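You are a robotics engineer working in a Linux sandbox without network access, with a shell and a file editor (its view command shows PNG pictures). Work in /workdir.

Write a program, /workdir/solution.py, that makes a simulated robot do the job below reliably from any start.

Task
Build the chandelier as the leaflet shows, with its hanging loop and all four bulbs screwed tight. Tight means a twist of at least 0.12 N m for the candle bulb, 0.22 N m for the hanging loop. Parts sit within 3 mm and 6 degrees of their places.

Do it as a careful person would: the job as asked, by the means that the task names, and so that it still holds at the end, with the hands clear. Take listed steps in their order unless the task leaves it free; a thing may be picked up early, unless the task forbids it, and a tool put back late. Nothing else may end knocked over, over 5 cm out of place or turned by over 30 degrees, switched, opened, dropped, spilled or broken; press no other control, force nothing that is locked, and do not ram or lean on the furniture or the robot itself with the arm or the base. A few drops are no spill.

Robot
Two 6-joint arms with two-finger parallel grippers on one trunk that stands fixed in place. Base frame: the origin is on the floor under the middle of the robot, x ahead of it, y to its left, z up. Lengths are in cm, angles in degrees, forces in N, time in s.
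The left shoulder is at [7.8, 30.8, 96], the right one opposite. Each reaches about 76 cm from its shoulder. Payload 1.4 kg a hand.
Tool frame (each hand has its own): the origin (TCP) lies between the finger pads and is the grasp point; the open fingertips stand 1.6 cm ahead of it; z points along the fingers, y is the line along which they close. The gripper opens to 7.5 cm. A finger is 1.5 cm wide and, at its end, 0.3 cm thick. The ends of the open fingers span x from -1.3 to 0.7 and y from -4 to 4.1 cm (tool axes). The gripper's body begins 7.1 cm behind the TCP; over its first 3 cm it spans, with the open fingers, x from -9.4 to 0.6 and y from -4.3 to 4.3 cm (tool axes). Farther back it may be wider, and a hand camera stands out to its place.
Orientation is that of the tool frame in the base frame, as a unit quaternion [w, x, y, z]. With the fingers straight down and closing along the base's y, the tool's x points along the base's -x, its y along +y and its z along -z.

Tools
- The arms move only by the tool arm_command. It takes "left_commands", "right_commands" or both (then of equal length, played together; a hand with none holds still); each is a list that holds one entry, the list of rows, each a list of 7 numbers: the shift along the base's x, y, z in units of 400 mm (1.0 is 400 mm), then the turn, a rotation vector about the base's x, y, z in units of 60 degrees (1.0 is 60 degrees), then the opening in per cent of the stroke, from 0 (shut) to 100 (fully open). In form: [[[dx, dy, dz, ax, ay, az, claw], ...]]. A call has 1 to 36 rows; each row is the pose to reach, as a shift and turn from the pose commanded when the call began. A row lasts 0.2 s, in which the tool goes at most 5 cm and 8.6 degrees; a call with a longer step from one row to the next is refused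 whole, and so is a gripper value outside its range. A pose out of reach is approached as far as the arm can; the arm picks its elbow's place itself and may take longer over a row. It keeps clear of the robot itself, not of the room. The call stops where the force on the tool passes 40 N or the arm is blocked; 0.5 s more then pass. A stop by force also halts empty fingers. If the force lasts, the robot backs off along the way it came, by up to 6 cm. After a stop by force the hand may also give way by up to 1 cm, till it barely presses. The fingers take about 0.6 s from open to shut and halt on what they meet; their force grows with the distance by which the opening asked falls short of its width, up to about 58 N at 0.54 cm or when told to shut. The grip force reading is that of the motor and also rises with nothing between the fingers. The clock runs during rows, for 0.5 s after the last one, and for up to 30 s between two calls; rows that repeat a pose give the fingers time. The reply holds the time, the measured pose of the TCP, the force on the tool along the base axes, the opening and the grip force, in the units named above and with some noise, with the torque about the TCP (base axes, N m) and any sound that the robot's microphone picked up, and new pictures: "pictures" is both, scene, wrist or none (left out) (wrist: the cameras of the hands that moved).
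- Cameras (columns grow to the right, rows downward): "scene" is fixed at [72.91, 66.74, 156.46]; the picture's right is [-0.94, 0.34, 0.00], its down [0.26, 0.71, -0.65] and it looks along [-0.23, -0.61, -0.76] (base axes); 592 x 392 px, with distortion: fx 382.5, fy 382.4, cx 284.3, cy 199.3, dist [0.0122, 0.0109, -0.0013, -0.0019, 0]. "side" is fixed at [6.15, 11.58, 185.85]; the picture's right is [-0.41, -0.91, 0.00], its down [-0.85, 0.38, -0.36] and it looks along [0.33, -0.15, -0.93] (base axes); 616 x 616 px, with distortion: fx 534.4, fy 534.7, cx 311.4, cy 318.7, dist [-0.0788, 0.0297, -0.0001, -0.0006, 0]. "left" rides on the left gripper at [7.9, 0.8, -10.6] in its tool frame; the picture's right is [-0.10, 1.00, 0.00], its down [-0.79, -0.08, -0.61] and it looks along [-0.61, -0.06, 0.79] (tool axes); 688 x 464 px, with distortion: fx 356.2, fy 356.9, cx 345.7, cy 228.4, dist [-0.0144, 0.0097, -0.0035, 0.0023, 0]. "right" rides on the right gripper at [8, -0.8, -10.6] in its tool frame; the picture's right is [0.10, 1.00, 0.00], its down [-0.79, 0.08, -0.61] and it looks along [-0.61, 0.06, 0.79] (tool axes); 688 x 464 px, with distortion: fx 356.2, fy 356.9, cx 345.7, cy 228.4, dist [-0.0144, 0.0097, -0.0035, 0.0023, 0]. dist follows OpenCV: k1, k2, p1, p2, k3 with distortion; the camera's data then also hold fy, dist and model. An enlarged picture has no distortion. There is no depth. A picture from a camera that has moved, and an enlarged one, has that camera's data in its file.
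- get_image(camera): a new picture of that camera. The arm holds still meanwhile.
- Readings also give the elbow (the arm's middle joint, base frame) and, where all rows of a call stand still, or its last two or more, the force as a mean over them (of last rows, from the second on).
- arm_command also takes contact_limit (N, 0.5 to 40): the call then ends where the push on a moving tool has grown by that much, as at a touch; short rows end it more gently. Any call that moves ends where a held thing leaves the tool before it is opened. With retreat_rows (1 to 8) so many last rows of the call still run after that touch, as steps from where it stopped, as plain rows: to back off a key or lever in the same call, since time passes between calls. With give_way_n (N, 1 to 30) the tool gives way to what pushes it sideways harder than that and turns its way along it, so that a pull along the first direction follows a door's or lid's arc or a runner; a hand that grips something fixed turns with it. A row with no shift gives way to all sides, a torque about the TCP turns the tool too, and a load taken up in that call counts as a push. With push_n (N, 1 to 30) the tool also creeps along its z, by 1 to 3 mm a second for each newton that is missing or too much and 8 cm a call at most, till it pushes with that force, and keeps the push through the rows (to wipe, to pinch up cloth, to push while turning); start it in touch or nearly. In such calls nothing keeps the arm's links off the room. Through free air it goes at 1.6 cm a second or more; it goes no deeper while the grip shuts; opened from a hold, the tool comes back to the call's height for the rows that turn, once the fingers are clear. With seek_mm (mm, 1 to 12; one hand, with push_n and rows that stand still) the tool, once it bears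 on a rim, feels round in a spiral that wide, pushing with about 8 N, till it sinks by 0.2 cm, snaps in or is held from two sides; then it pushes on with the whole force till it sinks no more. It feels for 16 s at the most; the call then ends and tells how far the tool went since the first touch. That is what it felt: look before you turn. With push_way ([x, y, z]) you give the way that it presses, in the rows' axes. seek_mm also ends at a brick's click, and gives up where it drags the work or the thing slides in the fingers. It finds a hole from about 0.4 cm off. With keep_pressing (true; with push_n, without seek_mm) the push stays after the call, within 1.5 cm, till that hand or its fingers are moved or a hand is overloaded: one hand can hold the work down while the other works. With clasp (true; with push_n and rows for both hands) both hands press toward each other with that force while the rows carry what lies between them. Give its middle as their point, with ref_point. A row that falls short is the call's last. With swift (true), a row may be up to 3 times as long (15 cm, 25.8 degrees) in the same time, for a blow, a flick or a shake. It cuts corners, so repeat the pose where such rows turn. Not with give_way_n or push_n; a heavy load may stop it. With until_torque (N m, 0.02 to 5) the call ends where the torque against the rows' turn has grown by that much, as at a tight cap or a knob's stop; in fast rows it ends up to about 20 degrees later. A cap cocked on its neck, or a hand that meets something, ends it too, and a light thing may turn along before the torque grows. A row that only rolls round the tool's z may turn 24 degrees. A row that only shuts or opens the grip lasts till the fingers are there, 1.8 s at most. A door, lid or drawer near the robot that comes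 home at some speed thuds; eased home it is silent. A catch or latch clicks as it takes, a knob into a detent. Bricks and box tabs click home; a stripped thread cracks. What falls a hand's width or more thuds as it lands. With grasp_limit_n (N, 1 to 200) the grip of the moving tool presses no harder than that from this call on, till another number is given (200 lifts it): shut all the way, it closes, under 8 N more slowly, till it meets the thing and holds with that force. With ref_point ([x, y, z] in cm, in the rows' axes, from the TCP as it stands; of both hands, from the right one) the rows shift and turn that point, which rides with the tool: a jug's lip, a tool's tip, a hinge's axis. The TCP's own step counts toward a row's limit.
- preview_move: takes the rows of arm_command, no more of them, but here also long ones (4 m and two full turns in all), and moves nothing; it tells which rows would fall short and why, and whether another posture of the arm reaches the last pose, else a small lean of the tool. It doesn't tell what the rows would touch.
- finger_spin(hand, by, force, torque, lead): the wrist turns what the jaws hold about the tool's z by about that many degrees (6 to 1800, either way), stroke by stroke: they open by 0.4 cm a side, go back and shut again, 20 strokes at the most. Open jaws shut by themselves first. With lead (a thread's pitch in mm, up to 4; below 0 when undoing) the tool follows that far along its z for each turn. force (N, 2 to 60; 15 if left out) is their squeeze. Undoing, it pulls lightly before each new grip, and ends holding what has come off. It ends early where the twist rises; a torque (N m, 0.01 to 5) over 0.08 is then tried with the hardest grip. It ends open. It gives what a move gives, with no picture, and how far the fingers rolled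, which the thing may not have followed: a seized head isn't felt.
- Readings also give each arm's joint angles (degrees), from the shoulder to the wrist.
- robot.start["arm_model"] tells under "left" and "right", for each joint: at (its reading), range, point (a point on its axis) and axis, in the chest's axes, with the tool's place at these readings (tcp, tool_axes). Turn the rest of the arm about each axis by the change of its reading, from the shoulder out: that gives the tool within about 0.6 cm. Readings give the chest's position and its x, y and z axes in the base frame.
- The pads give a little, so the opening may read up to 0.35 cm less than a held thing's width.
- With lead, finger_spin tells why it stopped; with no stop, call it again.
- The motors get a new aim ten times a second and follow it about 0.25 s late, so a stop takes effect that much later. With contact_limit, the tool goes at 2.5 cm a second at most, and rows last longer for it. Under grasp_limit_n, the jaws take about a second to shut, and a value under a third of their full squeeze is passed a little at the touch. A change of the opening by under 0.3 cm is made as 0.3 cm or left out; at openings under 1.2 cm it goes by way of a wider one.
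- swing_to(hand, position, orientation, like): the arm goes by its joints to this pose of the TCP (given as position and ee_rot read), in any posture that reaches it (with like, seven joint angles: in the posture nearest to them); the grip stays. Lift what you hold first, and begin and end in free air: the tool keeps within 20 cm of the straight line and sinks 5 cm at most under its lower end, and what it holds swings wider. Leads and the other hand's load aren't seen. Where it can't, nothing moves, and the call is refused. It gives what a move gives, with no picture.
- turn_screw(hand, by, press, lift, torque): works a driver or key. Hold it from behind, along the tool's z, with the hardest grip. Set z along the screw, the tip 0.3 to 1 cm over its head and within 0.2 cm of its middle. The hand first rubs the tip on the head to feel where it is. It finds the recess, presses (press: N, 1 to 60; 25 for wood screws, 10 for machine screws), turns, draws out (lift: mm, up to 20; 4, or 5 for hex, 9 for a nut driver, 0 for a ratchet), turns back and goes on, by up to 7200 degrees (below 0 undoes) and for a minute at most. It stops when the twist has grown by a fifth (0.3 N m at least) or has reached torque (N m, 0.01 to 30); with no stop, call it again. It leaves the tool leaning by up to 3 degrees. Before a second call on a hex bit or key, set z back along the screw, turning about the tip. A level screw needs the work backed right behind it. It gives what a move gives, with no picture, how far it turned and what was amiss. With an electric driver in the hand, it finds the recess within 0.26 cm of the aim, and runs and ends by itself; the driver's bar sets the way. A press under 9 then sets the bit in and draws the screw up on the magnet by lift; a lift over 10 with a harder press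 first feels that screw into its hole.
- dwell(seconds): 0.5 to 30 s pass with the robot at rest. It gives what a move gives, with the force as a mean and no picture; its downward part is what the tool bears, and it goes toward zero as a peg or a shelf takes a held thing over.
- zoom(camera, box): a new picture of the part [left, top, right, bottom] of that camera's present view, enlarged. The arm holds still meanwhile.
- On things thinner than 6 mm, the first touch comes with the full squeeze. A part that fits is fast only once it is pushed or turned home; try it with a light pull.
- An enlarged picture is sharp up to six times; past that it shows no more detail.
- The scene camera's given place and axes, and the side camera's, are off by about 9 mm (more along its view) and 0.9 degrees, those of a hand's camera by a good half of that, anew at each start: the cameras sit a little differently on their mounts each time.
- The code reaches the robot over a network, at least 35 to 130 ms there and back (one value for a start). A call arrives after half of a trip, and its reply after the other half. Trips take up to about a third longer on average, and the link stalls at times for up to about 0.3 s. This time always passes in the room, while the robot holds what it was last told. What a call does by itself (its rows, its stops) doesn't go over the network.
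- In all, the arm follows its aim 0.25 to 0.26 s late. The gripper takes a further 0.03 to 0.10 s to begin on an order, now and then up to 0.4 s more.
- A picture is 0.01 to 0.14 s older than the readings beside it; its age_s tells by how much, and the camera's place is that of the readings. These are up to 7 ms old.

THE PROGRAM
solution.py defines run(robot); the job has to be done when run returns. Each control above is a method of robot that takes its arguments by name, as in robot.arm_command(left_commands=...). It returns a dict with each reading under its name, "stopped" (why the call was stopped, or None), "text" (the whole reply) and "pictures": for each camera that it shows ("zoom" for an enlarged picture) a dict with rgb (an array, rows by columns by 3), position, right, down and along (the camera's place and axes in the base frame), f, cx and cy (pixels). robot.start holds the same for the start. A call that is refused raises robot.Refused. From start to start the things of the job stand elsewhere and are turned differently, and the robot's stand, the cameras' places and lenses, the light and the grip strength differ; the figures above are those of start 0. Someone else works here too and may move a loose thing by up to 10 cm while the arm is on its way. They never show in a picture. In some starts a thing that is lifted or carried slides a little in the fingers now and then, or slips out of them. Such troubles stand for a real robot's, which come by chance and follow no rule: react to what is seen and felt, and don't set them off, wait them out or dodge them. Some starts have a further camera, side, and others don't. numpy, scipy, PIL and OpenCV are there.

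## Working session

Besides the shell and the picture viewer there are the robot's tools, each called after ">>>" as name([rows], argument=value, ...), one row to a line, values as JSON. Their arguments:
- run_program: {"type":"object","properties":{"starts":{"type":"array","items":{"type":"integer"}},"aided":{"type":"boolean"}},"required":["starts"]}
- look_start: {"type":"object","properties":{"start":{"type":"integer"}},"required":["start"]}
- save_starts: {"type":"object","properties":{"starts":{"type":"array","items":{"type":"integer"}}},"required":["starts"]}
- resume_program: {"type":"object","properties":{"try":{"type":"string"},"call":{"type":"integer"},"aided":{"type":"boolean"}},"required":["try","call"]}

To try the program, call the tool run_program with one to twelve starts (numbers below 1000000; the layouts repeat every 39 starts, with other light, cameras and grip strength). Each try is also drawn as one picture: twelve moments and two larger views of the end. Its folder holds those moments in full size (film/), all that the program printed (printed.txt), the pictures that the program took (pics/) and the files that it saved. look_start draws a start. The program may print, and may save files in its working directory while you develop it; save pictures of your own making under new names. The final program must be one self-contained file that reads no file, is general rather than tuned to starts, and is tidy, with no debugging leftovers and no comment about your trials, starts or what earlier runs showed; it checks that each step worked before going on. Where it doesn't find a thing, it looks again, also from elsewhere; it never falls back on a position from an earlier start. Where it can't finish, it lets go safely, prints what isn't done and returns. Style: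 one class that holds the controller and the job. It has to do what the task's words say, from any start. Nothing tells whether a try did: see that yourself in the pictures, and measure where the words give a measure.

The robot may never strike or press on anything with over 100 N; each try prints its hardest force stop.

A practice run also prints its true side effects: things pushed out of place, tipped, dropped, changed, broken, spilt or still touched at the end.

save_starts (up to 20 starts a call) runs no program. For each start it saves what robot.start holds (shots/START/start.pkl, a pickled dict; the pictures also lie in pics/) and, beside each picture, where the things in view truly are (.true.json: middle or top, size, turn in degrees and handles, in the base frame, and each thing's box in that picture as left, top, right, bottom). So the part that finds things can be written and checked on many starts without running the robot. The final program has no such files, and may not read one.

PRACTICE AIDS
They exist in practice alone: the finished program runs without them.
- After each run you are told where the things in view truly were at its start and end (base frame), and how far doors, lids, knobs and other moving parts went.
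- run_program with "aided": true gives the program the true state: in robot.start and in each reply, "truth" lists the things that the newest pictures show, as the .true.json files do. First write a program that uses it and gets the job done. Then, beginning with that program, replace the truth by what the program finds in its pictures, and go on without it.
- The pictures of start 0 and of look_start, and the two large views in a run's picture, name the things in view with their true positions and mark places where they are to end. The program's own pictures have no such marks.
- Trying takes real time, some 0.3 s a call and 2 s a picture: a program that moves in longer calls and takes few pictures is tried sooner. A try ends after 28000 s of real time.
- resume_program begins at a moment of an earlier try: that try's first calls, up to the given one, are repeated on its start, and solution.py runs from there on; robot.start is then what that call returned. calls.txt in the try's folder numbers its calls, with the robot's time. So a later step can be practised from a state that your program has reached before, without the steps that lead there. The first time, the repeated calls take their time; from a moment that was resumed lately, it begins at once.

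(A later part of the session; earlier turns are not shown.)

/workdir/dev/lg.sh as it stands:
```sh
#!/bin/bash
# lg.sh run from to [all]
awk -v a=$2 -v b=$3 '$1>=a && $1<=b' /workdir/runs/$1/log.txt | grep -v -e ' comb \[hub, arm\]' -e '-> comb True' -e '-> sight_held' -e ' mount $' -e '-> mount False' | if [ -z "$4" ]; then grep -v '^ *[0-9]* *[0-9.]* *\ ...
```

View /workdir/runs/030_start26/film.png

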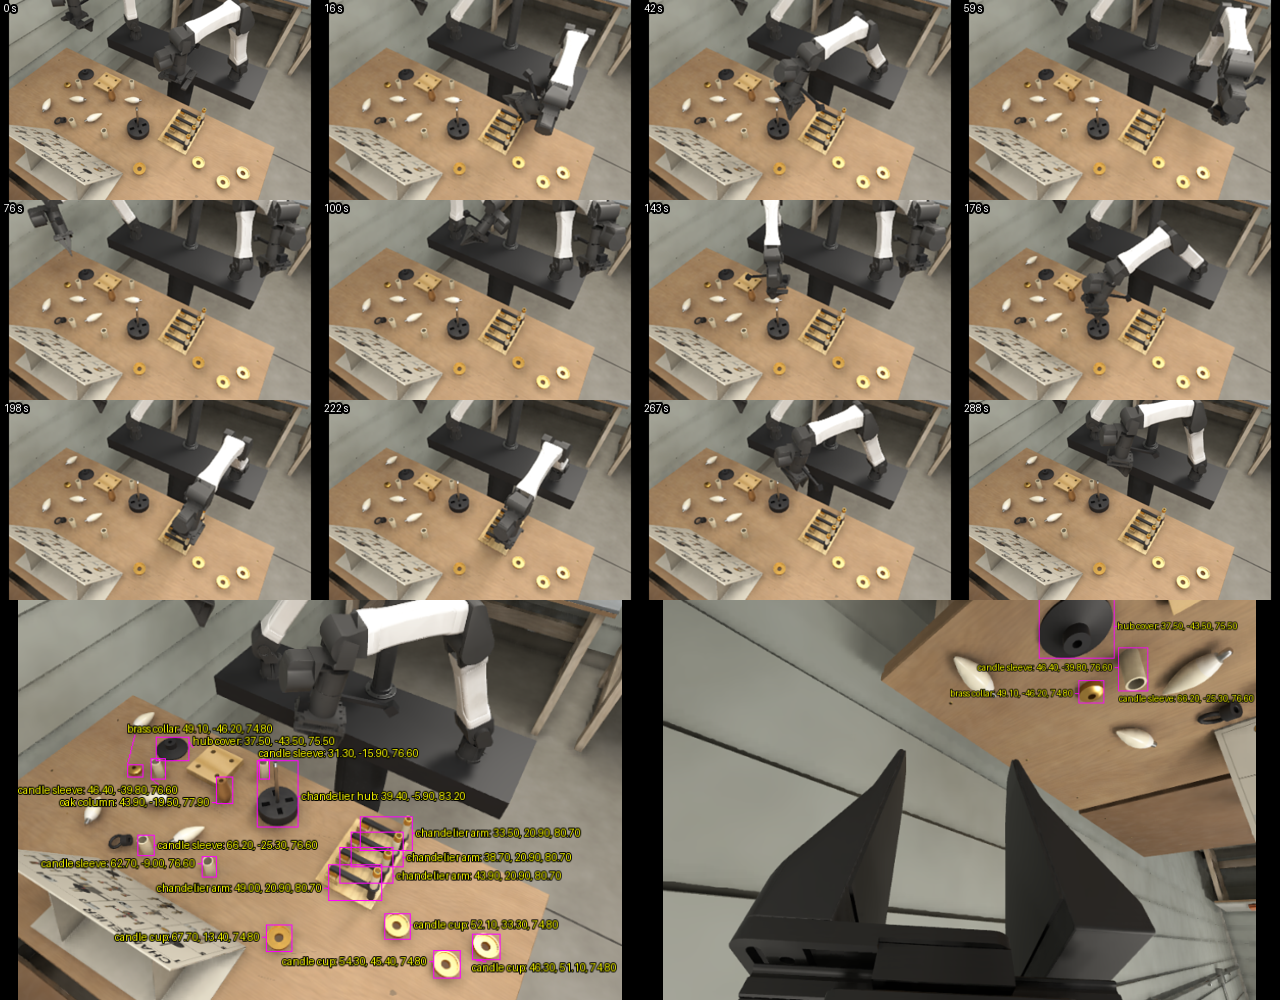

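```bash
cd /workdir/dev; W=220 ./lg.sh 030_start28 165 190 all | tail -70; sed -n 140,271p ../src/f_map.py
```

```text
 165 362.7 . l 4 [21. 8.75 88.51] miss [.01 -.09 -.01 -.35 .11 -.08] [. . -4.] op 1.7 tip [-.14 -.38 .47]
 166 364.5 . l 6 [21.07 8.81 88.04] miss [.11 -.02 .23 -.03 -.01 .22] F[-. -. -1.2] [-1. -. 4.] op 1.7 tip [-.03 -.21 .02]
 166 364.5 tip [-.03 -.21 .02]
 167 368.3 . l 16 [20.82 7.85 86.96] miss [.34 -.14 .34 -.5 -1.31 .09] F[. . -1.2] [-1. 1. 3.] op 1.7 tip [.45 -.32 -.19]
 167 368.3 tip [.45 -.32 -.19]
 168 369.6 . l 4 [20.87 7.86 89.29] miss [.17 .08 -.09 .34 -.18 .06] [. -2. -2.] op 1.7 tip [.74 -.07 2.17]
 168 369.6 feel_in
 170 369.6 fit sight_held .21 share 1.31 [-.42 -.06 -.84 -.44 -7.09 .91]
 170 369.6 fit sight_held .27 share 1.25 [1.73 .03 6.77 -.44 39.72 -.06]
 170 369.6 -> aim_at SETBACK the arm does not sit in the hand as it should cpu .8
 170 369.6 -> feel_in SETBACK the arm does not sit in the hand as it should cpu .9
 170 369.6 -> insert SETBACK the arm does not sit in the hand as it should cpu 5.4
 170 369.6 -> mount SETBACK the arm does not sit in the hand as it should cpu 5.9
 170 369.6 PRINT Setback: the arm does not sit in the hand as it should.
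 171 371.4 -> grip 1.70 
 171 371.4 set_down
 172 378.3 . l 26 [38.74 40.5 89.76] miss [-.11 -.1 -.12 .13 .21 -.17] [-1. -1. -3.] op 1.7 tip [8.89 21.05 2.9]
 173 378.3 fit sight_held .29 share .63 [-.41 -.01 -.18 -.27 .14 .24]
 173 378.3 fit sight_held .36 share .41 [-.09 .14 4.2 .83 25.73 -.9]
 174 380.2 . l 4 [38.82 40.55 87.8] miss [-.01 -.14 -.09 -.1 .64 -.11] [-2. -2. -.] op 1.7 tip [11.61 19.59 2.77]
 174 380.2 rock
 174 380.2 tip [2.47 -1.77 4.24]
 174 380.2 -> rock SETBACK the left arm cannot reach its aim 
 174 380.2 -> set_down SETBACK the left arm cannot reach its aim cpu 1.7
 174 380.2 PRINT Setback: the left arm cannot reach its aim.
 175 380.9 -> grip 1.70 
 176 382.3 . l 4 [38.89 40.55 89.82] miss [.08 .02 .07 -.04 -.13 .02] [1. . -3.] op 1.7 tip [2.56 -1.66 6.28]
 176 382.3 set_down
 177 383.0 . l 1 [38.89 40.58 89.91] miss [.04 -.01 .03 .04 .23 .08] [8. . -1.] op 1.7 tip [2.61 -1.62 6.34]
 178 383.0 fit sight_held .47 share .41 [.72 -.09 1.23 .63 6.56 .11]
 179 384.6 . l 4 [38.81 40.58 87.91] miss [-.02 -.07 .03 .12 .09 .04] [-1. -. .] op 1.7 tip [1.68 -1.25 3.52]
 179 384.6 rock
 179 384.6 tip [1.68 -1.25 3.52]
 179 384.6 -> rock SETBACK the left arm cannot reach its aim 
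 179 384.6 -> set_down SETBACK the left arm cannot reach its aim 
 179 384.6 PRINT Setback: the left arm cannot reach its aim.
 180 385.4 -> grip 1.70 
 181 386.7 . l 4 [38.91 40.59 89.9] miss [.1 .06 -.01 .02 -.01 .11] [1. -1. -3.] op 1.7 tip [1.78 -1.14 5.5]
 181 386.7 set_down
 182 387.5 . l 1 [38.89 40.54 89.81] miss [.03 -.04 -.07 -.04 -.12 .19] [7. -. -2.] op 1.7 tip [1.79 -1.24 5.45]
 183 387.5 fit sight_held .60 share .40 [-.51 .14 -.61 .41 -3.29 -1.01]
 184 389.0 . l 4 [38.79 40.56 87.99] miss [-.08 -.01 .11 -.09 .26 -.06] [-. -. .] op 1.7 tip [2.19 -1.42 3.97]
 184 389.0 rock
 184 389.0 tip [2.19 -1.42 3.97]
 184 389.0 -> rock SETBACK the left arm cannot reach its aim 
 184 389.0 -> set_down SETBACK the left arm cannot reach its aim 
 184 389.0 PRINT Setback: the left arm cannot reach its aim.
 185 389.8 -> grip 1.70 
 186 391.1 . l 4 [38.82 40.65 89.81] miss [.05 .1 . .1 -.15 .08] [. -1. -4.] op 1.7 tip [2.25 -1.34 5.78]
 186 391.1 set_down
 187 391.9 . l 1 [38.82 40.58 89.93] miss [.01 -.13 .06 -.14 -.32 -.15] [2. 2. -3.] op 1.7 tip [2.33 -1.55 5.95]
 188 391.9 fit sight_held .44 share .58 [.72 -.03 1.23 -.2 5.96 .29]
 189 393.5 . l 4 [38.73 40.55 87.86] miss [-.11 -.09 -.02 .09 -.02 .13] [-1. . .] op 1.7 tip [1.35 -1. 3.]
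 189 393.5 rock
 189 393.5 tip [1.35 -1. 3.]
 189 393.5 -> rock SETBACK the left arm cannot reach its aim 
 189 393.5 -> set_down SETBACK the left arm cannot reach its aim 
 189 393.5 PRINT Setback: the left arm cannot reach its aim.
 189 393.5 Traceback (most recent call last):
 189 393.5 PRINT calls 189 cpu 93 MB 363 seated 3
    return sample(wood(view), pixels[None] / 4).mean() if len(pixels) > 3 else 0.0


def looks_right(view, item):
    """Whether a thing has the table around it and the lightness of its kind, or is too hidden to tell."""
    drawn = outline(view, item.shape, item.frame, item)
    if drawn.share < 0.4:
        return True
    around = ring(item.shape.radius + 2, 0, 24)[:, :3] + np.r_[middle_of(item)[:2], TABLE]
    light = tones(view)[..., 0]
    table = np.median(light[2::4, 2::4][wood(view)[:light.shape[0] // 4, :light.shape[1] // 4] > 0.5])
    inside = np.median(sample(light, (drawn.pixels - 0.3 * drawn.scale * drawn.across)[None]))
    return wood_share(view, around) > 0.25 and item.kind.tone[0] < inside / table < item.kind.tone[1]


def guesses(views, things, wanted, centres, least):
    """Likely poses for the wanted (kind, rest) pairs in the tiles around the centres, where no known thing is."""
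    fields = [open_field(view) for view in views]
    busy = [cv2.GaussianBlur(field[..., 0], (0, 0), 6) for field, _ in fields]
    grid = np.c_[np.mgrid[-TILE / 2:TILE / 2:0.5, -TILE / 2:TILE / 2:0.5].reshape(2, -1).T, np.zeros(int(2 * TILE) ** 2)]
    found = []
    for centre in centres:
        centre = np.r_[centre[:2], TABLE]
        useful, worth = [], np.zeros(len(grid), bool)
        for view, (field, shrink), edges in zip(views, fields, busy):
            ray = centre - view.frame[:3, 3]
            pixels = project(view, centre + grid + 1.5 * Z)[0][None]
            lively = sample(edges, pixels / shrink, cv2.BORDER_CONSTANT)[0] > 0.06
            on_wood = sample(wood(view), pixels / 4, cv2.BORDER_CONSTANT).mean()
            if length(ray) < 66 and -ray[2] > 0.5 * length(ray) and lively.any() and on_wood > 0.1:
                useful.append((on_wood / length(ray), view, field, shrink))
                worth |= lively
        useful = sorted(useful, key=lambda entry: -entry[0])[:4]
        worth &= (clearances((centre + grid + Z)[:, None], np.zeros(1), things) > 0.9).all(1)
        for sort, rest in wanted if worth.any() else ():
            span = sort.yaws or (0, sort.period if is_upright(rest) else 360)
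            yaws = [0] if is_round(sort, rest) else np.arange(*span, min(15, 45 / sort.shape.radius))
            frames = [pose(centre, turn(Z * yaw)) @ rest for yaw in yaws]
            scores = []
            for frame in frames:
                value, sight = sum(np.array(evidence(*entry[1:], sort.shape, frame, grid[worth])) for entry in useful)
                scores.append(value / (sight + 0.3) * (sight > 0.45))
            scores, shifts = np.array(scores), grid[worth]
            for _ in range(3):
                turned, shifted = np.unravel_index(scores.argmax(), scores.shape)
                if scores[turned, shifted] > least:
                    found.append(thing(sort, pose(shifts[shifted]) @ frames[turned]))
                    found[-1].rating = scores[turned, shifted]
                    scores[:, np.linalg.norm(shifts - shifts[shifted], axis=1) < 2.5] = 0
    return found


def views_of(views, item, count=4):
    """The nearest views that show a thing."""
    good = [view for view in views if in_sight(view, carry(item.frame, item.shape.skin[::3]), item).mean() > 0.3]
    return sorted(good, key=lambda view: length(view.frame[:3, 3] - middle_of(item)))[:count]


def polish(views, item, spread=ON_TABLE, play=0.0):
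    """Fit a thing closely. It is also tried turned and, if it lies on its side, shifted and end for end."""
    frames = [item.frame]
    if item.kind is HUB and rating_of(views, item.shape, item.frame, item)[1] > 0.5:
        frames += [spun(item.frame, middle_of(item), angle) for angle in (-36, -24, -12, 12, 24, 36)]
    if item.kind is FULL_RACK:
        frames += [item.frame @ pose(Y * shift) for shift in (-RACK_PITCH, RACK_PITCH)]
    if not is_upright(item.frame) and item.kind.yaws is None:
        along = unit(item.frame[:3, 2] * (1, 1, 0))
        frames += [pose(along * shift) @ spun(item.frame, middle_of(item), angle)
                   for angle, shift in ((-12, 0), (12, 0), (0, -0.8), (0, 0.8), (180, -0.4), (180, 0.4))]
    item.frame, item.rating, item.sightings = best_fit(views, item.shape, frames, spread, COARSE + FINE[3:6], item, play=play)


def discover(views, things, wanted, centres, least):
    """Things of the wanted (kind, rest) pairs that the views show besides the known ones, the best first."""
    for view in views:
        block_view(view, things)
    rough = sorted(guesses(views, things, wanted, centres, 0.45 * least), key=lambda item: -item.rating)
    if any(sort is BULB for sort, _ in wanted):
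        rough += [thing(BULB, raised(block.frame @ hole, BLOCK_TOP - PIN), block)
                  for block in things if block.kind is BLOCK for hole in BLOCK_HOLES]
    if any(sort is ARM for sort, _ in wanted):
        rough += [thing(ARM, rack.frame @ place, rack) for rack in things if rack.kind is RACK for place in RACK_PLACES]
    found = []
    for item in rough:
        good = views_of(views, item)
        if good and (item.holder or sum(other.kind is item.kind for other, _ in found) < item.kind.count + 2):
            item.frame, item.rating, item.sightings = best_fit(good, item.shape, [item.frame], ON_TABLE, COARSE)
            if item.rating * min(1, item.sightings / 0.8) > 0.75 * least:
                polish(good, item)
            if item.rating * min(1, item.sightings / 0.8) > least and looks_right(good[0], item):
                found.append((item, good))
    kept = []
    for item, good in sorted(found, key=lambda entry: -entry[0].rating * entry[0].shape.radius ** 0.2):
        for view in good:
            block_view(view, list(things) + kept)
        apart = all(overlap(item, other) < 0.35 for other in list(things) + kept)
        if apart and rating_of(good, item.shape, item.frame)[1] > 0.65 * item.sightings:
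            kept.append(item)
    return kept


def wood_votes(views, points):
    """For a grid of points: 1 where the views show wood, -1 where they show something else, 0 where unseen."""
    votes = np.zeros(points.shape[:2])
    for view in views:
        seen = in_sight(view, points.reshape(-1, 3)).reshape(votes.shape)
        votes += seen * (2 * sample(wood(view), project(view, points)[0] / 4 - 0.375) - 1)
    return np.clip(votes, -1, 1)


def table_bounds(views):
    """The near edge and the two ends of the table."""
    xs, ys = np.arange(8.0, 56.0), np.arange(-90.0, 90.0)
    votes = wood_votes(views, np.dstack([*np.meshgrid(xs, ys, indexing="ij"), np.full((len(xs), len(ys)), TABLE)])) - 0.05
    along = np.cumsum(votes[xs > 30].sum(0))
    right, left = along[ys < 0].argmin(), (ys < 0).sum() + along[ys >= 0].argmax()
    near = np.cumsum(votes[:, right:left].sum(1)).argmin()
    return Record(near=xs[near] + 0.5, right=ys[right] + 0.5, left=ys[left] + 0.5, top=TABLE)


def find_leaflet(views, things):
    """The leaflet, if it shows. Its edges give its plane, and the wood beside it gives its two ends."""
    centres = [(x, y) for x in (58, 58 + TILE) for y in np.arange(-1.5, 2) * TILE]
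    found = discover(views, things, [(LEAFLET, LEAFLET.rests[0])], centres, 0.2)[:1]
    for leaflet in found:
        for view in views:
            block_view(view, things)
        shifts = np.arange(-45, 45.1, 0.5)
        votes = wood_votes(views, carry(leaflet.frame, [[(0, y, z) for y in shifts] for z in (1, 2, 3)])).sum(0)
        leaflet.frame = leaflet.frame @ pose(Y * shifts[np.convolve(votes, np.ones(4 * 21 + 1), "same").argmin()])
        polish(views_of(views, leaflet), leaflet, play=0.8)
    return found
```

View /workdir/runs/030_start28/film.png

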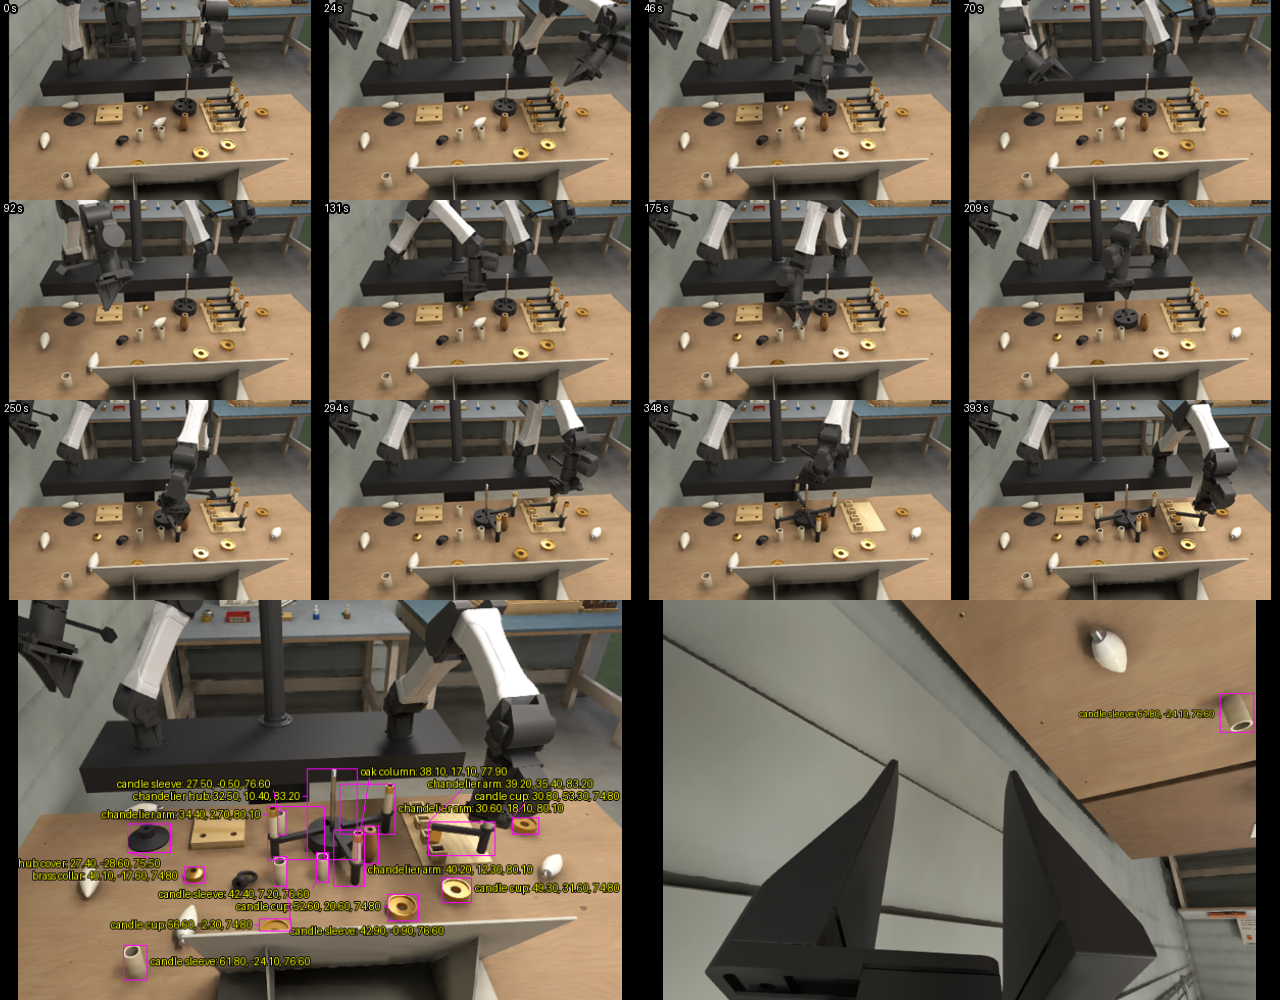

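```bash
cd /workdir; wc -l src/*; cat src/h_control.py src/i_look.py
```

```text
    85 src/a_geom.py
   189 src/b_shape.py
   215 src/c_see.py
   127 src/d_arm.py
   179 src/e_parts.py
   271 src/f_map.py
   131 src/g_room.py
   179 src/h_control.py
   237 src/i_look.py
   251 src/j_plan.py
   302 src/k_skills.py
   147 src/l_job.py
  2313 total
# ---------------------------------------------------------------- the job

SURVEY = np.array([(9, 13, 99, 52, 51, 105), (-8, 26, 89, 74, 36, 70), (-23, 29, 73, 77, 51, 99), (-21, 29, 65, 71, 78, 109),
                   (21, 41, 40, 77, 101, 107), (26, 34, 63, 52, 92, -80), (32, -2, 122, 53, 141, -85),
                   (74, 0, 116, 79, 129, -74), (8, -24, 131, 58, 130, -103), (-21, 12, 85, 67, 112, -50)], float)
MARGIN, FLIGHT, HOVER = 2.4, 8.5, 2.0
TIPPING, WRIST_DRAG = 7.0, 0.11
# A sweep into a seat at four moments: the share of the tipping, the way ahead and the depth (cm), and the push (N).
SWEEP = ((1.0, 1.0, 0.0, 0.0), (-0.2, 0.1, 0.05, 0.0), (0.2, 0.3, 0.6, 0.7), (0.3, 1.8, 1.0, 0.0))
NO_FORCE = np.zeros(3)


class Setback(Exception):
    """A step has not worked and has to be planned anew."""


class Builder:
    """Controls the two arms and builds the chandelier with them."""

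    def __init__(self, robot):
        self.robot, self.state = robot, dict(robot.start)
        self.random = np.random.default_rng(0)
        self.arms = {hand: Record(errors=ERROR_MEAN.copy(), aimed=self.read(hand), sides=np.zeros(6), play=0.0,
                                  opening=self.state[hand + "_opening"], item=None, held=None, source=None,
                                  parked=False, clear=0.0, trunk=trunk_for(hand),
                                  lens=view_of(robot.start["pictures"][hand]))
                     for hand in SIDE}
        self.table = Record(near=0.0, right=-56.0, left=56.0, top=TABLE + 14)
        self.things, self.hub, self.site, self.steps = [], None, None, leaflet_steps()
        self.setbacks, self.seats_in_doubt = 0, False

    # ------------------------------------------------------------ moving

    def call(self, control, **arguments):
        try:
            reply = getattr(self.robot, control)(**arguments)
        except self.robot.Refused as refusal:
            raise Setback(f"a call was refused: {refusal}") from refusal
        self.state.update({name: value for name, value in reply.items() if name != "pictures"})
        return reply

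    def read(self, hand):
        w, x, y, z = self.state[hand + "_ee_rot"]
        return pose(self.state[hand + "_position"], Rotation.from_quat([x, y, z, w]).as_matrix())

    def joints(self, hand):
        return joints_for(hand, self.read(hand))

    def tool(self, hand):
        return true_tool(hand, self.joints(hand), self.arms[hand].errors, self.arms[hand].play)

    def send(self, hand, tools, **options):
        """Command a list of poses, one a row. Returns why the arm was stopped, if it was."""
        arm = self.arms[hand]
        arm.parked, claw = False, float(np.clip(100 * arm.opening / STROKE, 0, 100))
        for first in range(0, len(tools), 36):
            part = tools[first:first + 36]
            rows = [[*(gap(tool, arm.aimed) / ([40] * 3 + [60] * 3)).tolist(), claw] for tool in part]
            stopped = self.call("arm_command", **{hand + "_commands": [rows]}, **options)["stopped"]
            arm.aimed = self.read(hand) if stopped or "seek_mm" in options else part[-1]
            if arm.item:
                arm.item.frame = self.tool(hand) @ arm.held
            if stopped:
                return stopped
        return None

    def follow(self, hand, path, force=None, stride=4.7, hold=0, **options):
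        """Take the joints along a path, in free air or with the held thing's tip exerting a force (N)."""
        arm, path = self.arms[hand], np.array(path)
        start = last = self.joints(hand)
        sides = []
        for joints in path:
            moving = np.abs(joints - last) > 0.04
            arm.sides, last = np.where(moving, np.sign(joints - last), arm.sides), np.where(moving, joints, last)
            sides.append(arm.sides)
        loads = [(np.zeros(3), NO_FORCE if force is None else force)]
        if arm.item:
            sort = arm.item.kind
            loads = [(carry(arm.held, sort.tip), loads[0][1]), (carry(arm.held, sort.shape.middle), sort.weight * Z)]
        tools = [arm.aimed]
        for tool in links(hand, joint_commands(hand, path, np.array(sides), loads))[3]:
            step = gap(tool, tools[-1])
            count = int(max(length(step[:3]) / stride, length(step[3:]) / 8.3)) + 1
            tools += [nudge(tools[-1], step * (k + 1) / count) for k in range(count)]
        stopped = self.send(hand, tools[1:] + tools[-1:] * hold, **options)
        slews = np.r_[start[0], path[:-2, 0] if not stopped else (), self.joints(hand)[0]]
        for change in np.diff(slews):
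            arm.play = float(np.clip(arm.play + change / arm.errors[14], -1, 1))
        if stopped and not options:
            raise Setback(f"the {hand} arm was stopped: {stopped}")
        if force is None:
            miss = gap(self.read(hand), links(hand, path[-1])[3])
            arm.aimed = nudge(arm.aimed, 0.35 * miss / max(1, length(miss[:3])))
        return stopped

    def readings(self, hand, tools):
        """Joint readings for true tool poses that are passed in this order."""
        arm = self.arms[hand]
        change = readings_for(hand, tools[-1], arm.errors, arm.play)[0] - self.joints(hand)[0]
        path = readings_for(hand, tools, arm.errors, np.sign(change) if abs(change) > 0.1 else arm.play)
        if joint_room(path).min() < min(-1.5, joint_room(self.joints(hand)) - 0.5):
            raise Setback(f"the {hand} arm cannot reach its aim")
        return path

    def glide(self, hand, goal, pace=1.5, **how):
        """Move the tool straight to a pose, by the pace (cm) a row, and ease it in there."""
        start = self.tool(hand)
        step = gap(goal, start)
        count = int(max(length(step[:3]) / pace, length(step[3:]) / 6)) + 1
        shares = np.r_[1:count, count - np.array([0.45, 0.12, 0])] / count
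        return self.follow(hand, self.readings(hand, np.array([nudge(start, step * share) for share in shares])), **how)

    def rise(self, hand, height):
        """Lift the tool straight by the height, or as far as the arm reaches."""
        tools = np.array([raised(self.tool(hand), lift) for lift in np.linspace(height, 0, 12)[:-1]])
        reachable = joint_room(readings_for(hand, tools, self.arms[hand].errors)) > 0
        if reachable.any():
            self.glide(hand, tools[reachable.argmax()])

    def draw_back(self, hand):
        """Rise again to the height from which the hand has come down."""
        height = self.arms[hand].clear - self.tool(hand)[2, 3]
        if height > 0.6:
            self.rise(hand, height)

    def grip(self, hand, opening, squeeze=200):
        self.arms[hand].opening = min(opening, STROKE)
        self.send(hand, [self.arms[hand].aimed], grasp_limit_n=squeeze)
        return self.state[hand + "_opening"]

    def release(self, hand, opening):
        """Take the strain off the arm and open the fingers."""
        with contextlib.suppress(Setback):
            self.follow(hand, [self.joints(hand)], NO_FORCE, 0.6)
        self.grip(hand, opening)

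    def travel(self, hand, goal, opening=None):
        """Take an arm round everything to a pose or posture, with the other arm at rest."""
        arm = self.arms[hand]
        if goal is not PARK:
            self.park(OTHER[hand])
        start = self.joints(hand)
        goal = goal if np.ndim(goal) == 1 else self.readings(hand, goal[None])[0]
        now = self.state[hand + "_opening"]
        opening = arm.opening if opening is None else min(opening, STROKE)
        balls = [hand_balls(now)] + ([hand_balls(opening)[:-len(BODY_BALLS)]] if abs(opening - now) > 0.5 and not arm.item else [])
        if arm.item:
            skin = carry(arm.held, arm.item.shape.skin)
            balls[1:] = [np.c_[skin, np.full(len(skin), 0.2)]]
        balls, obstacles, ends = np.vstack(balls), self.others(arm.item), np.array([start, goal])
        at_ends, places = self.rooms(hand, ends, balls, obstacles), links(hand, ends)[3][:, :3, 3]
        margins = np.r_[FLIGHT, np.full(at_ends.shape[1] - 1, MARGIN)]

        def free(joints, care):
            """The room that is needed grows with the distance from either end, and a load stays over the table."""
            tcp = links(hand, joints)[3][:, :3, 3]
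            away = np.linalg.norm(tcp[:, None] - places, axis=2)[..., None]
            needed = np.minimum(at_ends, 0.7 * at_ends) - 0.1 + margins * care ** 2 * away / 20
            over_table = tcp[:, 0] > min(self.table.near + 5, places[:, 0].min() - 3) if arm.item else True
            return (self.rooms(hand, joints, balls, obstacles) > np.minimum(needed.min(1), care * margins)).all(1) & over_table

        for care in (1.0, 0.7, 0.4):
            way = find_way(hand, start, goal, functools.partial(free, care=care), self.random)
            if way:
                break
        else:
            raise Setback(f"there is no free way for the {hand} arm")
        path = np.vstack([joint_steps(hand, one, other, 1.0) for one, other in zip([start] + way, way)])
        chosen = [0]
        while chosen[-1] < len(path) - 1:
            chosen.append(min(chosen[-1] + int(np.clip(min(chosen[-1] + 2, len(path) - chosen[-1]) / 2, 1, 4)), len(path) - 1))
        arm.opening, arm.clear = opening, 0.0
        self.follow(hand, path[chosen])
        arm.clear = self.tool(hand)[2, 3]

    def park(self, hand):
        if not self.arms[hand].parked:
            self.travel(hand, PARK)
            self.arms[hand].parked = True
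    # ------------------------------------------------------------ looking

    def look(self, hand, at=None, half=5.0):
        """A view by a hand's camera: the whole picture, or an enlarged one that spans half (cm) round a point."""
        arm = self.arms[hand]
        if at is None:
            picture = self.call("get_image", camera=hand)["pictures"][hand]
        else:
            lens = arm.lens
            lens.frame = camera_pose(hand, self.joints(hand), arm.errors, arm.play)
            pixel, depth = project(lens, at)
            span = lens.size * min(half * lens.f / depth / lens.size[1], 0.5)
            pixel = np.clip(pixel, span, lens.size - span)
            picture = self.call("zoom", camera=hand, box=[round(v) for v in np.r_[pixel - span, pixel + span]])["pictures"]["zoom"]
        view = view_of(picture)
        view.hand, view.play, view.opening = hand, arm.play, self.state[hand + "_opening"]
        view.joints, view.mount = joints_for(hand, view.frame @ inverse(MOUNT[hand])), nudge(MOUNT[hand], arm.errors[15:])
        view.frame = camera_pose(hand, view.joints, arm.errors, arm.play)
        block_view(view, self.things)
        return view

    def look_at(self, point, distance=30.0, hands=SIDE):
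        """Take a camera to some place from which it sees a point from about this distance, and look."""
        choices = []
        for hand in hands:
            axes = aim(self.random.uniform(-180, 180, 300), self.random.uniform(-25, 55, 300))
            rays = axes @ unit([-0.31, 0, 0.95]) * distance * self.random.uniform(0.8, 1.3, (300, 1))
            tools = poses(point - rays - axes @ MOUNT[hand][:3, 3], axes)
            costs = self.stand_costs(hand, tools, [0], self.arms[hand].opening, self.things, 2.0)
            costs += 6 * np.abs(unit(rays)[:, 2] + 0.88) + self.random.uniform(0, 1, 300) + self.arms[hand].parked
            choices.append((costs.min(), hand, tools[costs.argmin()]))
        cost, hand, tool = min(choices, key=lambda choice: choice[0])
        if np.isinf(cost):
            return None
        self.travel(hand, tool)
        return self.look(hand)

    def missing(self, sorts=AT_START):
        """The kinds of which not all are known."""
        return [sort for sort in sorts if sum(item.kind is sort for item in self.things) < sort.count]

    def search(self, views, sorts, least, centres=None, fallen=False):
        """Add the missing things of these kinds that the views show."""
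        wanted = [(sort, rest) for sort in self.missing(sorts) for rest in sort.rests + sort.fallen * fallen]
        if centres is None:
            centres = list(itertools.product(np.arange(22, 80, TILE), np.arange(-64, 70, TILE)))
        for item in discover(views, self.things, wanted, centres, least) if wanted else ():
            if self.missing([item.kind]) and not self.off_table(item):
                self.things.append(item)

    def off_table(self, item):
        """Whether a thing lies past the table's edges, once these are known."""
        x, y, _ = middle_of(item)
        return self.table.top == TABLE and (x < self.table.near - 1 or not self.table.right + 2 < y < self.table.left - 2)

    def weed(self, views):
        """Forget the things that the views do not bear out, and those that lie in a likelier one."""
        rate(views, self.things)
        kept = []
        for item in sorted(self.things, key=lambda item: -item.rating):
            if item.rating > 0.33 and not self.off_table(item) and all(overlap(item, other) < 0.8 for other in kept):
                kept.append(item)
        self.things = kept

    def comb(self, sorts, near, fallen=False):
        """Look all over the table, beginning near a point, till no thing of these kinds is missing."""
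        xs = np.arange(self.table.near + 9, 75, 18)
        spots = [np.array([x, y, TABLE]) for x in xs for y in np.linspace(self.table.right + 10, self.table.left - 10, 6)]
        views = []
        for spot in [np.r_[near[:2], TABLE]] * 2 + sorted(spots, key=lambda spot: length(spot - near)):
            view = self.look_at(spot) if self.missing(sorts) else None
            if view:
                views = views[-1:] + [view]
                self.search([view], sorts, 0.48, fallen=fallen)
                self.search(views, sorts, 0.4, [spot], fallen)
        return not self.missing(sorts)

    def survey(self):
        """Look over the table with both hands: this finds the things and tells the errors of the arms."""
        views, errors = [], {hand: arm.errors for hand, arm in self.arms.items()}
        covariance = {hand: np.diag(ERROR_SPREAD ** 2) for hand in SIDE}
        for hand, posture in itertools.product(SIDE, SURVEY):
            self.travel(hand, posture, 0.0)
            view = self.look(hand)
            slopes = camera_slopes(view, errors[hand])[1]
            register(view, self.things, slopes @ covariance[hand] @ slopes.T + np.diag((3 * SLACK) ** 2))
            views.append(view)
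            for stage in range(2):
                trace(view, self.things, 7)
                covariance = adjust(views, self.things, errors)
                self.weed(views)
                if not stage:
                    self.search([view], AT_START, 0.48)
            view.maps.clear()
            self.arms[hand].errors = errors[hand]
        for play in (5, 0):
            for view in views:
                trace(view, self.things, play)
            adjust(views, self.things, errors)
            for item in self.things if play else ():
                polish(views_of(views, item), item)
        for hand in SIDE:
            self.arms[hand].errors = errors[hand]
        self.table = table_bounds(views)
        self.weed(views)
        self.search(views, AT_START, 0.36)
        self.things += find_leaflet(views, self.things)
        self.comb(AT_START, np.array([40.0, 0.0, TABLE]))
        for full in [item for item in self.things if item.kind is FULL_RACK]:
            rack = thing(RACK, full.frame)
            self.things = [item for item in self.things if item is not full] + [rack]
            self.things += [thing(ARM, rack.frame @ place, rack) for place in RACK_PLACES]
        self.hub = next((item for item in self.things if item.kind is HUB), None)
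        return True

    def forget(self, item):
        self.things = [other for other in self.things if other is not item]

    def sight_loose(self, view, item):
        """Bring a loose thing's place up to date from a view. Returns whether it is there; if not, it is looked for."""
        before = item.frame
        share = outline(view, item.shape, before, item).share
        polish([view], item, (1.0, 1.0, 0.1, 0.3, 0.3, 10.0), play=1.0)
        if item.rating > 0.4 and item.sightings > min(0.25, 0.6 * share):
            return True
        item.frame = before
        if item.seat:
            self.seats_in_doubt = True
            return False
        self.forget(item)
        centres = [middle_of(item)[:2] + TILE * np.array(tile) for tile in itertools.product((-0.5, 0.5), repeat=2)]
        self.search([view], [item.kind], 0.42, centres, True)
        self.comb([item.kind], middle_of(item), True)
        return False

    def sight_held(self, hand, views):
        """Measure in some views how the hand holds its thing. Returns whether they show it."""
        arm = self.arms[hand]
        grip = np.array(arm.item.kind.grips[0][0], float)
        pivot = carry(arm.held, grip)
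        inner = [Record(**{**vars(view), "frame": view.mount}) for view in views]
        for view in inner:
            block_view(view, [])
        rolls = np.outer((0, -5, 5) if arm.item.kind is BULB else (0,), np.cross(Y, arm.held[:3, 2]))
        for angles, play in (((0, -6, 6), 0.6), ((-40, -28, -16, 0, 16, 28, 40), 1.5)):
            starts = [pose(pivot, turn(Y * angle + roll)) @ pose(-pivot) @ arm.held for angle in angles for roll in rolls]
            held, rating, _ = best_fit(inner, arm.item.shape, starts, IN_HAND, pivot=grip, play=play)
            if rating > 0.3:
                arm.held, arm.item.frame = held, self.tool(hand) @ held
                return True
        return False

    def group(self, base=None):
        """A base with all that sits on it; for the hub, the whole chandelier."""
        base = base or self.hub
        return [base] + [item for item in self.things if item.seat and (base is self.hub or self.base_of(item.seat) is base)]

    def base_of(self, place):
        return place.base.part if place.base else self.hub

    def sight_base(self, views, base, point, turns=(0,), play=0.8):
        """Measure in some views where the hub or an arm stands, most closely near a point.

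        Returns its pose as these views have it, or None if they show that it is not there."""
        group, back = self.group(base), inverse(base.frame)
        whole = union(*[moved(item.shape, back @ item.frame) for item in group])
        for view in views:
            block_view(view, [item for item in self.things if not any(item is member for member in group)])
        frame, pivot, share = base.frame, carry(back, point), outline(views[0], whole, base.frame).share
        if share > 0.12:
            starts = [spun(frame, point, angle) for angle in turns]
            fits = [best_fit(views, whole, starts, (0.6, 0.6, 0.15, 0.3, 0.3, 2.0), COARSE[2:] + FINE[3:], pivot=pivot, play=some)
                    for some in ((play,) if share > 0.4 or len(turns) > 1 else (play, 0.0))]
            frame, rating, _ = max(fits, key=lambda result: result[1])
            sure = 0.34 - 0.005 * len(group)
            if rating < (sure if share > 0.5 or len(turns) > 1 else 0.14):
                return None
            level = pose(np.r_[carry(frame, pivot)[:2], point[2]], turn(Z * heading(frame[:3, 0]))) @ pose(-pivot)
            for item in group if rating > sure else ():
                item.frame = level @ back @ item.frame
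        for view in views:
            block_view(view, self.things)
        return fit(views, base.shape, frame, (0.06, 0.06, 0.04, 0.05, 0.05, 0.3), FINE[3:], base, pivot)

    def find_chandelier(self):
        """Look for the chandelier where it has got to, and then for each of its arms."""
        for play in (3.0, 6.0, 11.0, 11.0):
            view = self.look_at(self.hub.frame[:3, 3] + 4 * Z, 34)
            if view and self.sight_base([view], self.hub, self.hub.frame[:3, 3], np.arange(-45, 45, 5), play) is not None:
                for place in (place for place in self.steps[0] if place.part):
                    self.sight_base([view], place.part, middle_of(place.part))
                return
        raise Setback("the chandelier is not where it stood")

    def find_seats(self):
        """Forget how the arms were seen to sit in the hub, and look for the chandelier anew."""
        for place in (place for place in self.steps[0] if place.part):
            change = self.seat_pose(place) @ inverse(place.part.frame)
            for item in self.group(place.part):
                item.frame = change @ item.frame
        self.find_chandelier()
        self.seats_in_doubt = False

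    def height_of(self, view, item):
        """How far above its seat a view shows a part; None if it does not show it there."""
        place, base = item.seat, self.base_of(item.seat)
        item.seat = None
        frame = self.sight_base([view], base, middle_of(item))
        item.seat = place
        if frame is None:
            return None
        seated = pose((frame @ place.frame)[:3, 3], item.frame[:3, :3])
        starts = [raised(seated, lift) for lift in np.arange(0, min(place.mouth, 5.0), 0.5)]
        spread = (0.06, 0.06, 0.5, 1.0, 1.0, 2.0 if place.kind is ARM else 15.0)
        found, rating, share = best_fit([view], item.shape, starts, spread, FINE, item, pivot=np.zeros(3))
        if rating < 0.45 and place.kind is LOOP:
            starts = [spun(start, start[:3, 3], yaw) for start in starts for yaw in range(0, 180, 20)]
            found, rating, share = best_fit([view], item.shape, starts, spread, FINE, item, pivot=np.zeros(3))
        if rating < 0.3 or share < 0.15:
            return None
        axes = turn(Z * heading(found[:3, 0]))
        item.frame = pose(self.seat_pose(place)[:3, 3] + found[:3, 3] - seated[:3, 3], axes)
        return found[2, 3] - seated[2, 3]

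    def inspect(self, item, expected=0.0):
        """How far above its seat a part is. Unless the first look shows what is expected, more are taken."""
        heights = []
        for attempt in range(4):
            hand = min(SIDE, key=lambda hand: self.arms[hand].parked)
            view = self.look_at(middle_of(item), 24) if attempt else self.look(hand)
            height = self.height_of(view, item) if view else None
            heights += [] if height is None else [height]
            if len(heights) > 1 or heights and abs(heights[0] - expected) < 0.2:
                return min(heights, key=lambda height: abs(height - expected))
            if attempt == 1 and not heights:
                self.find_seats()
        return heights[0] if heights else None
```

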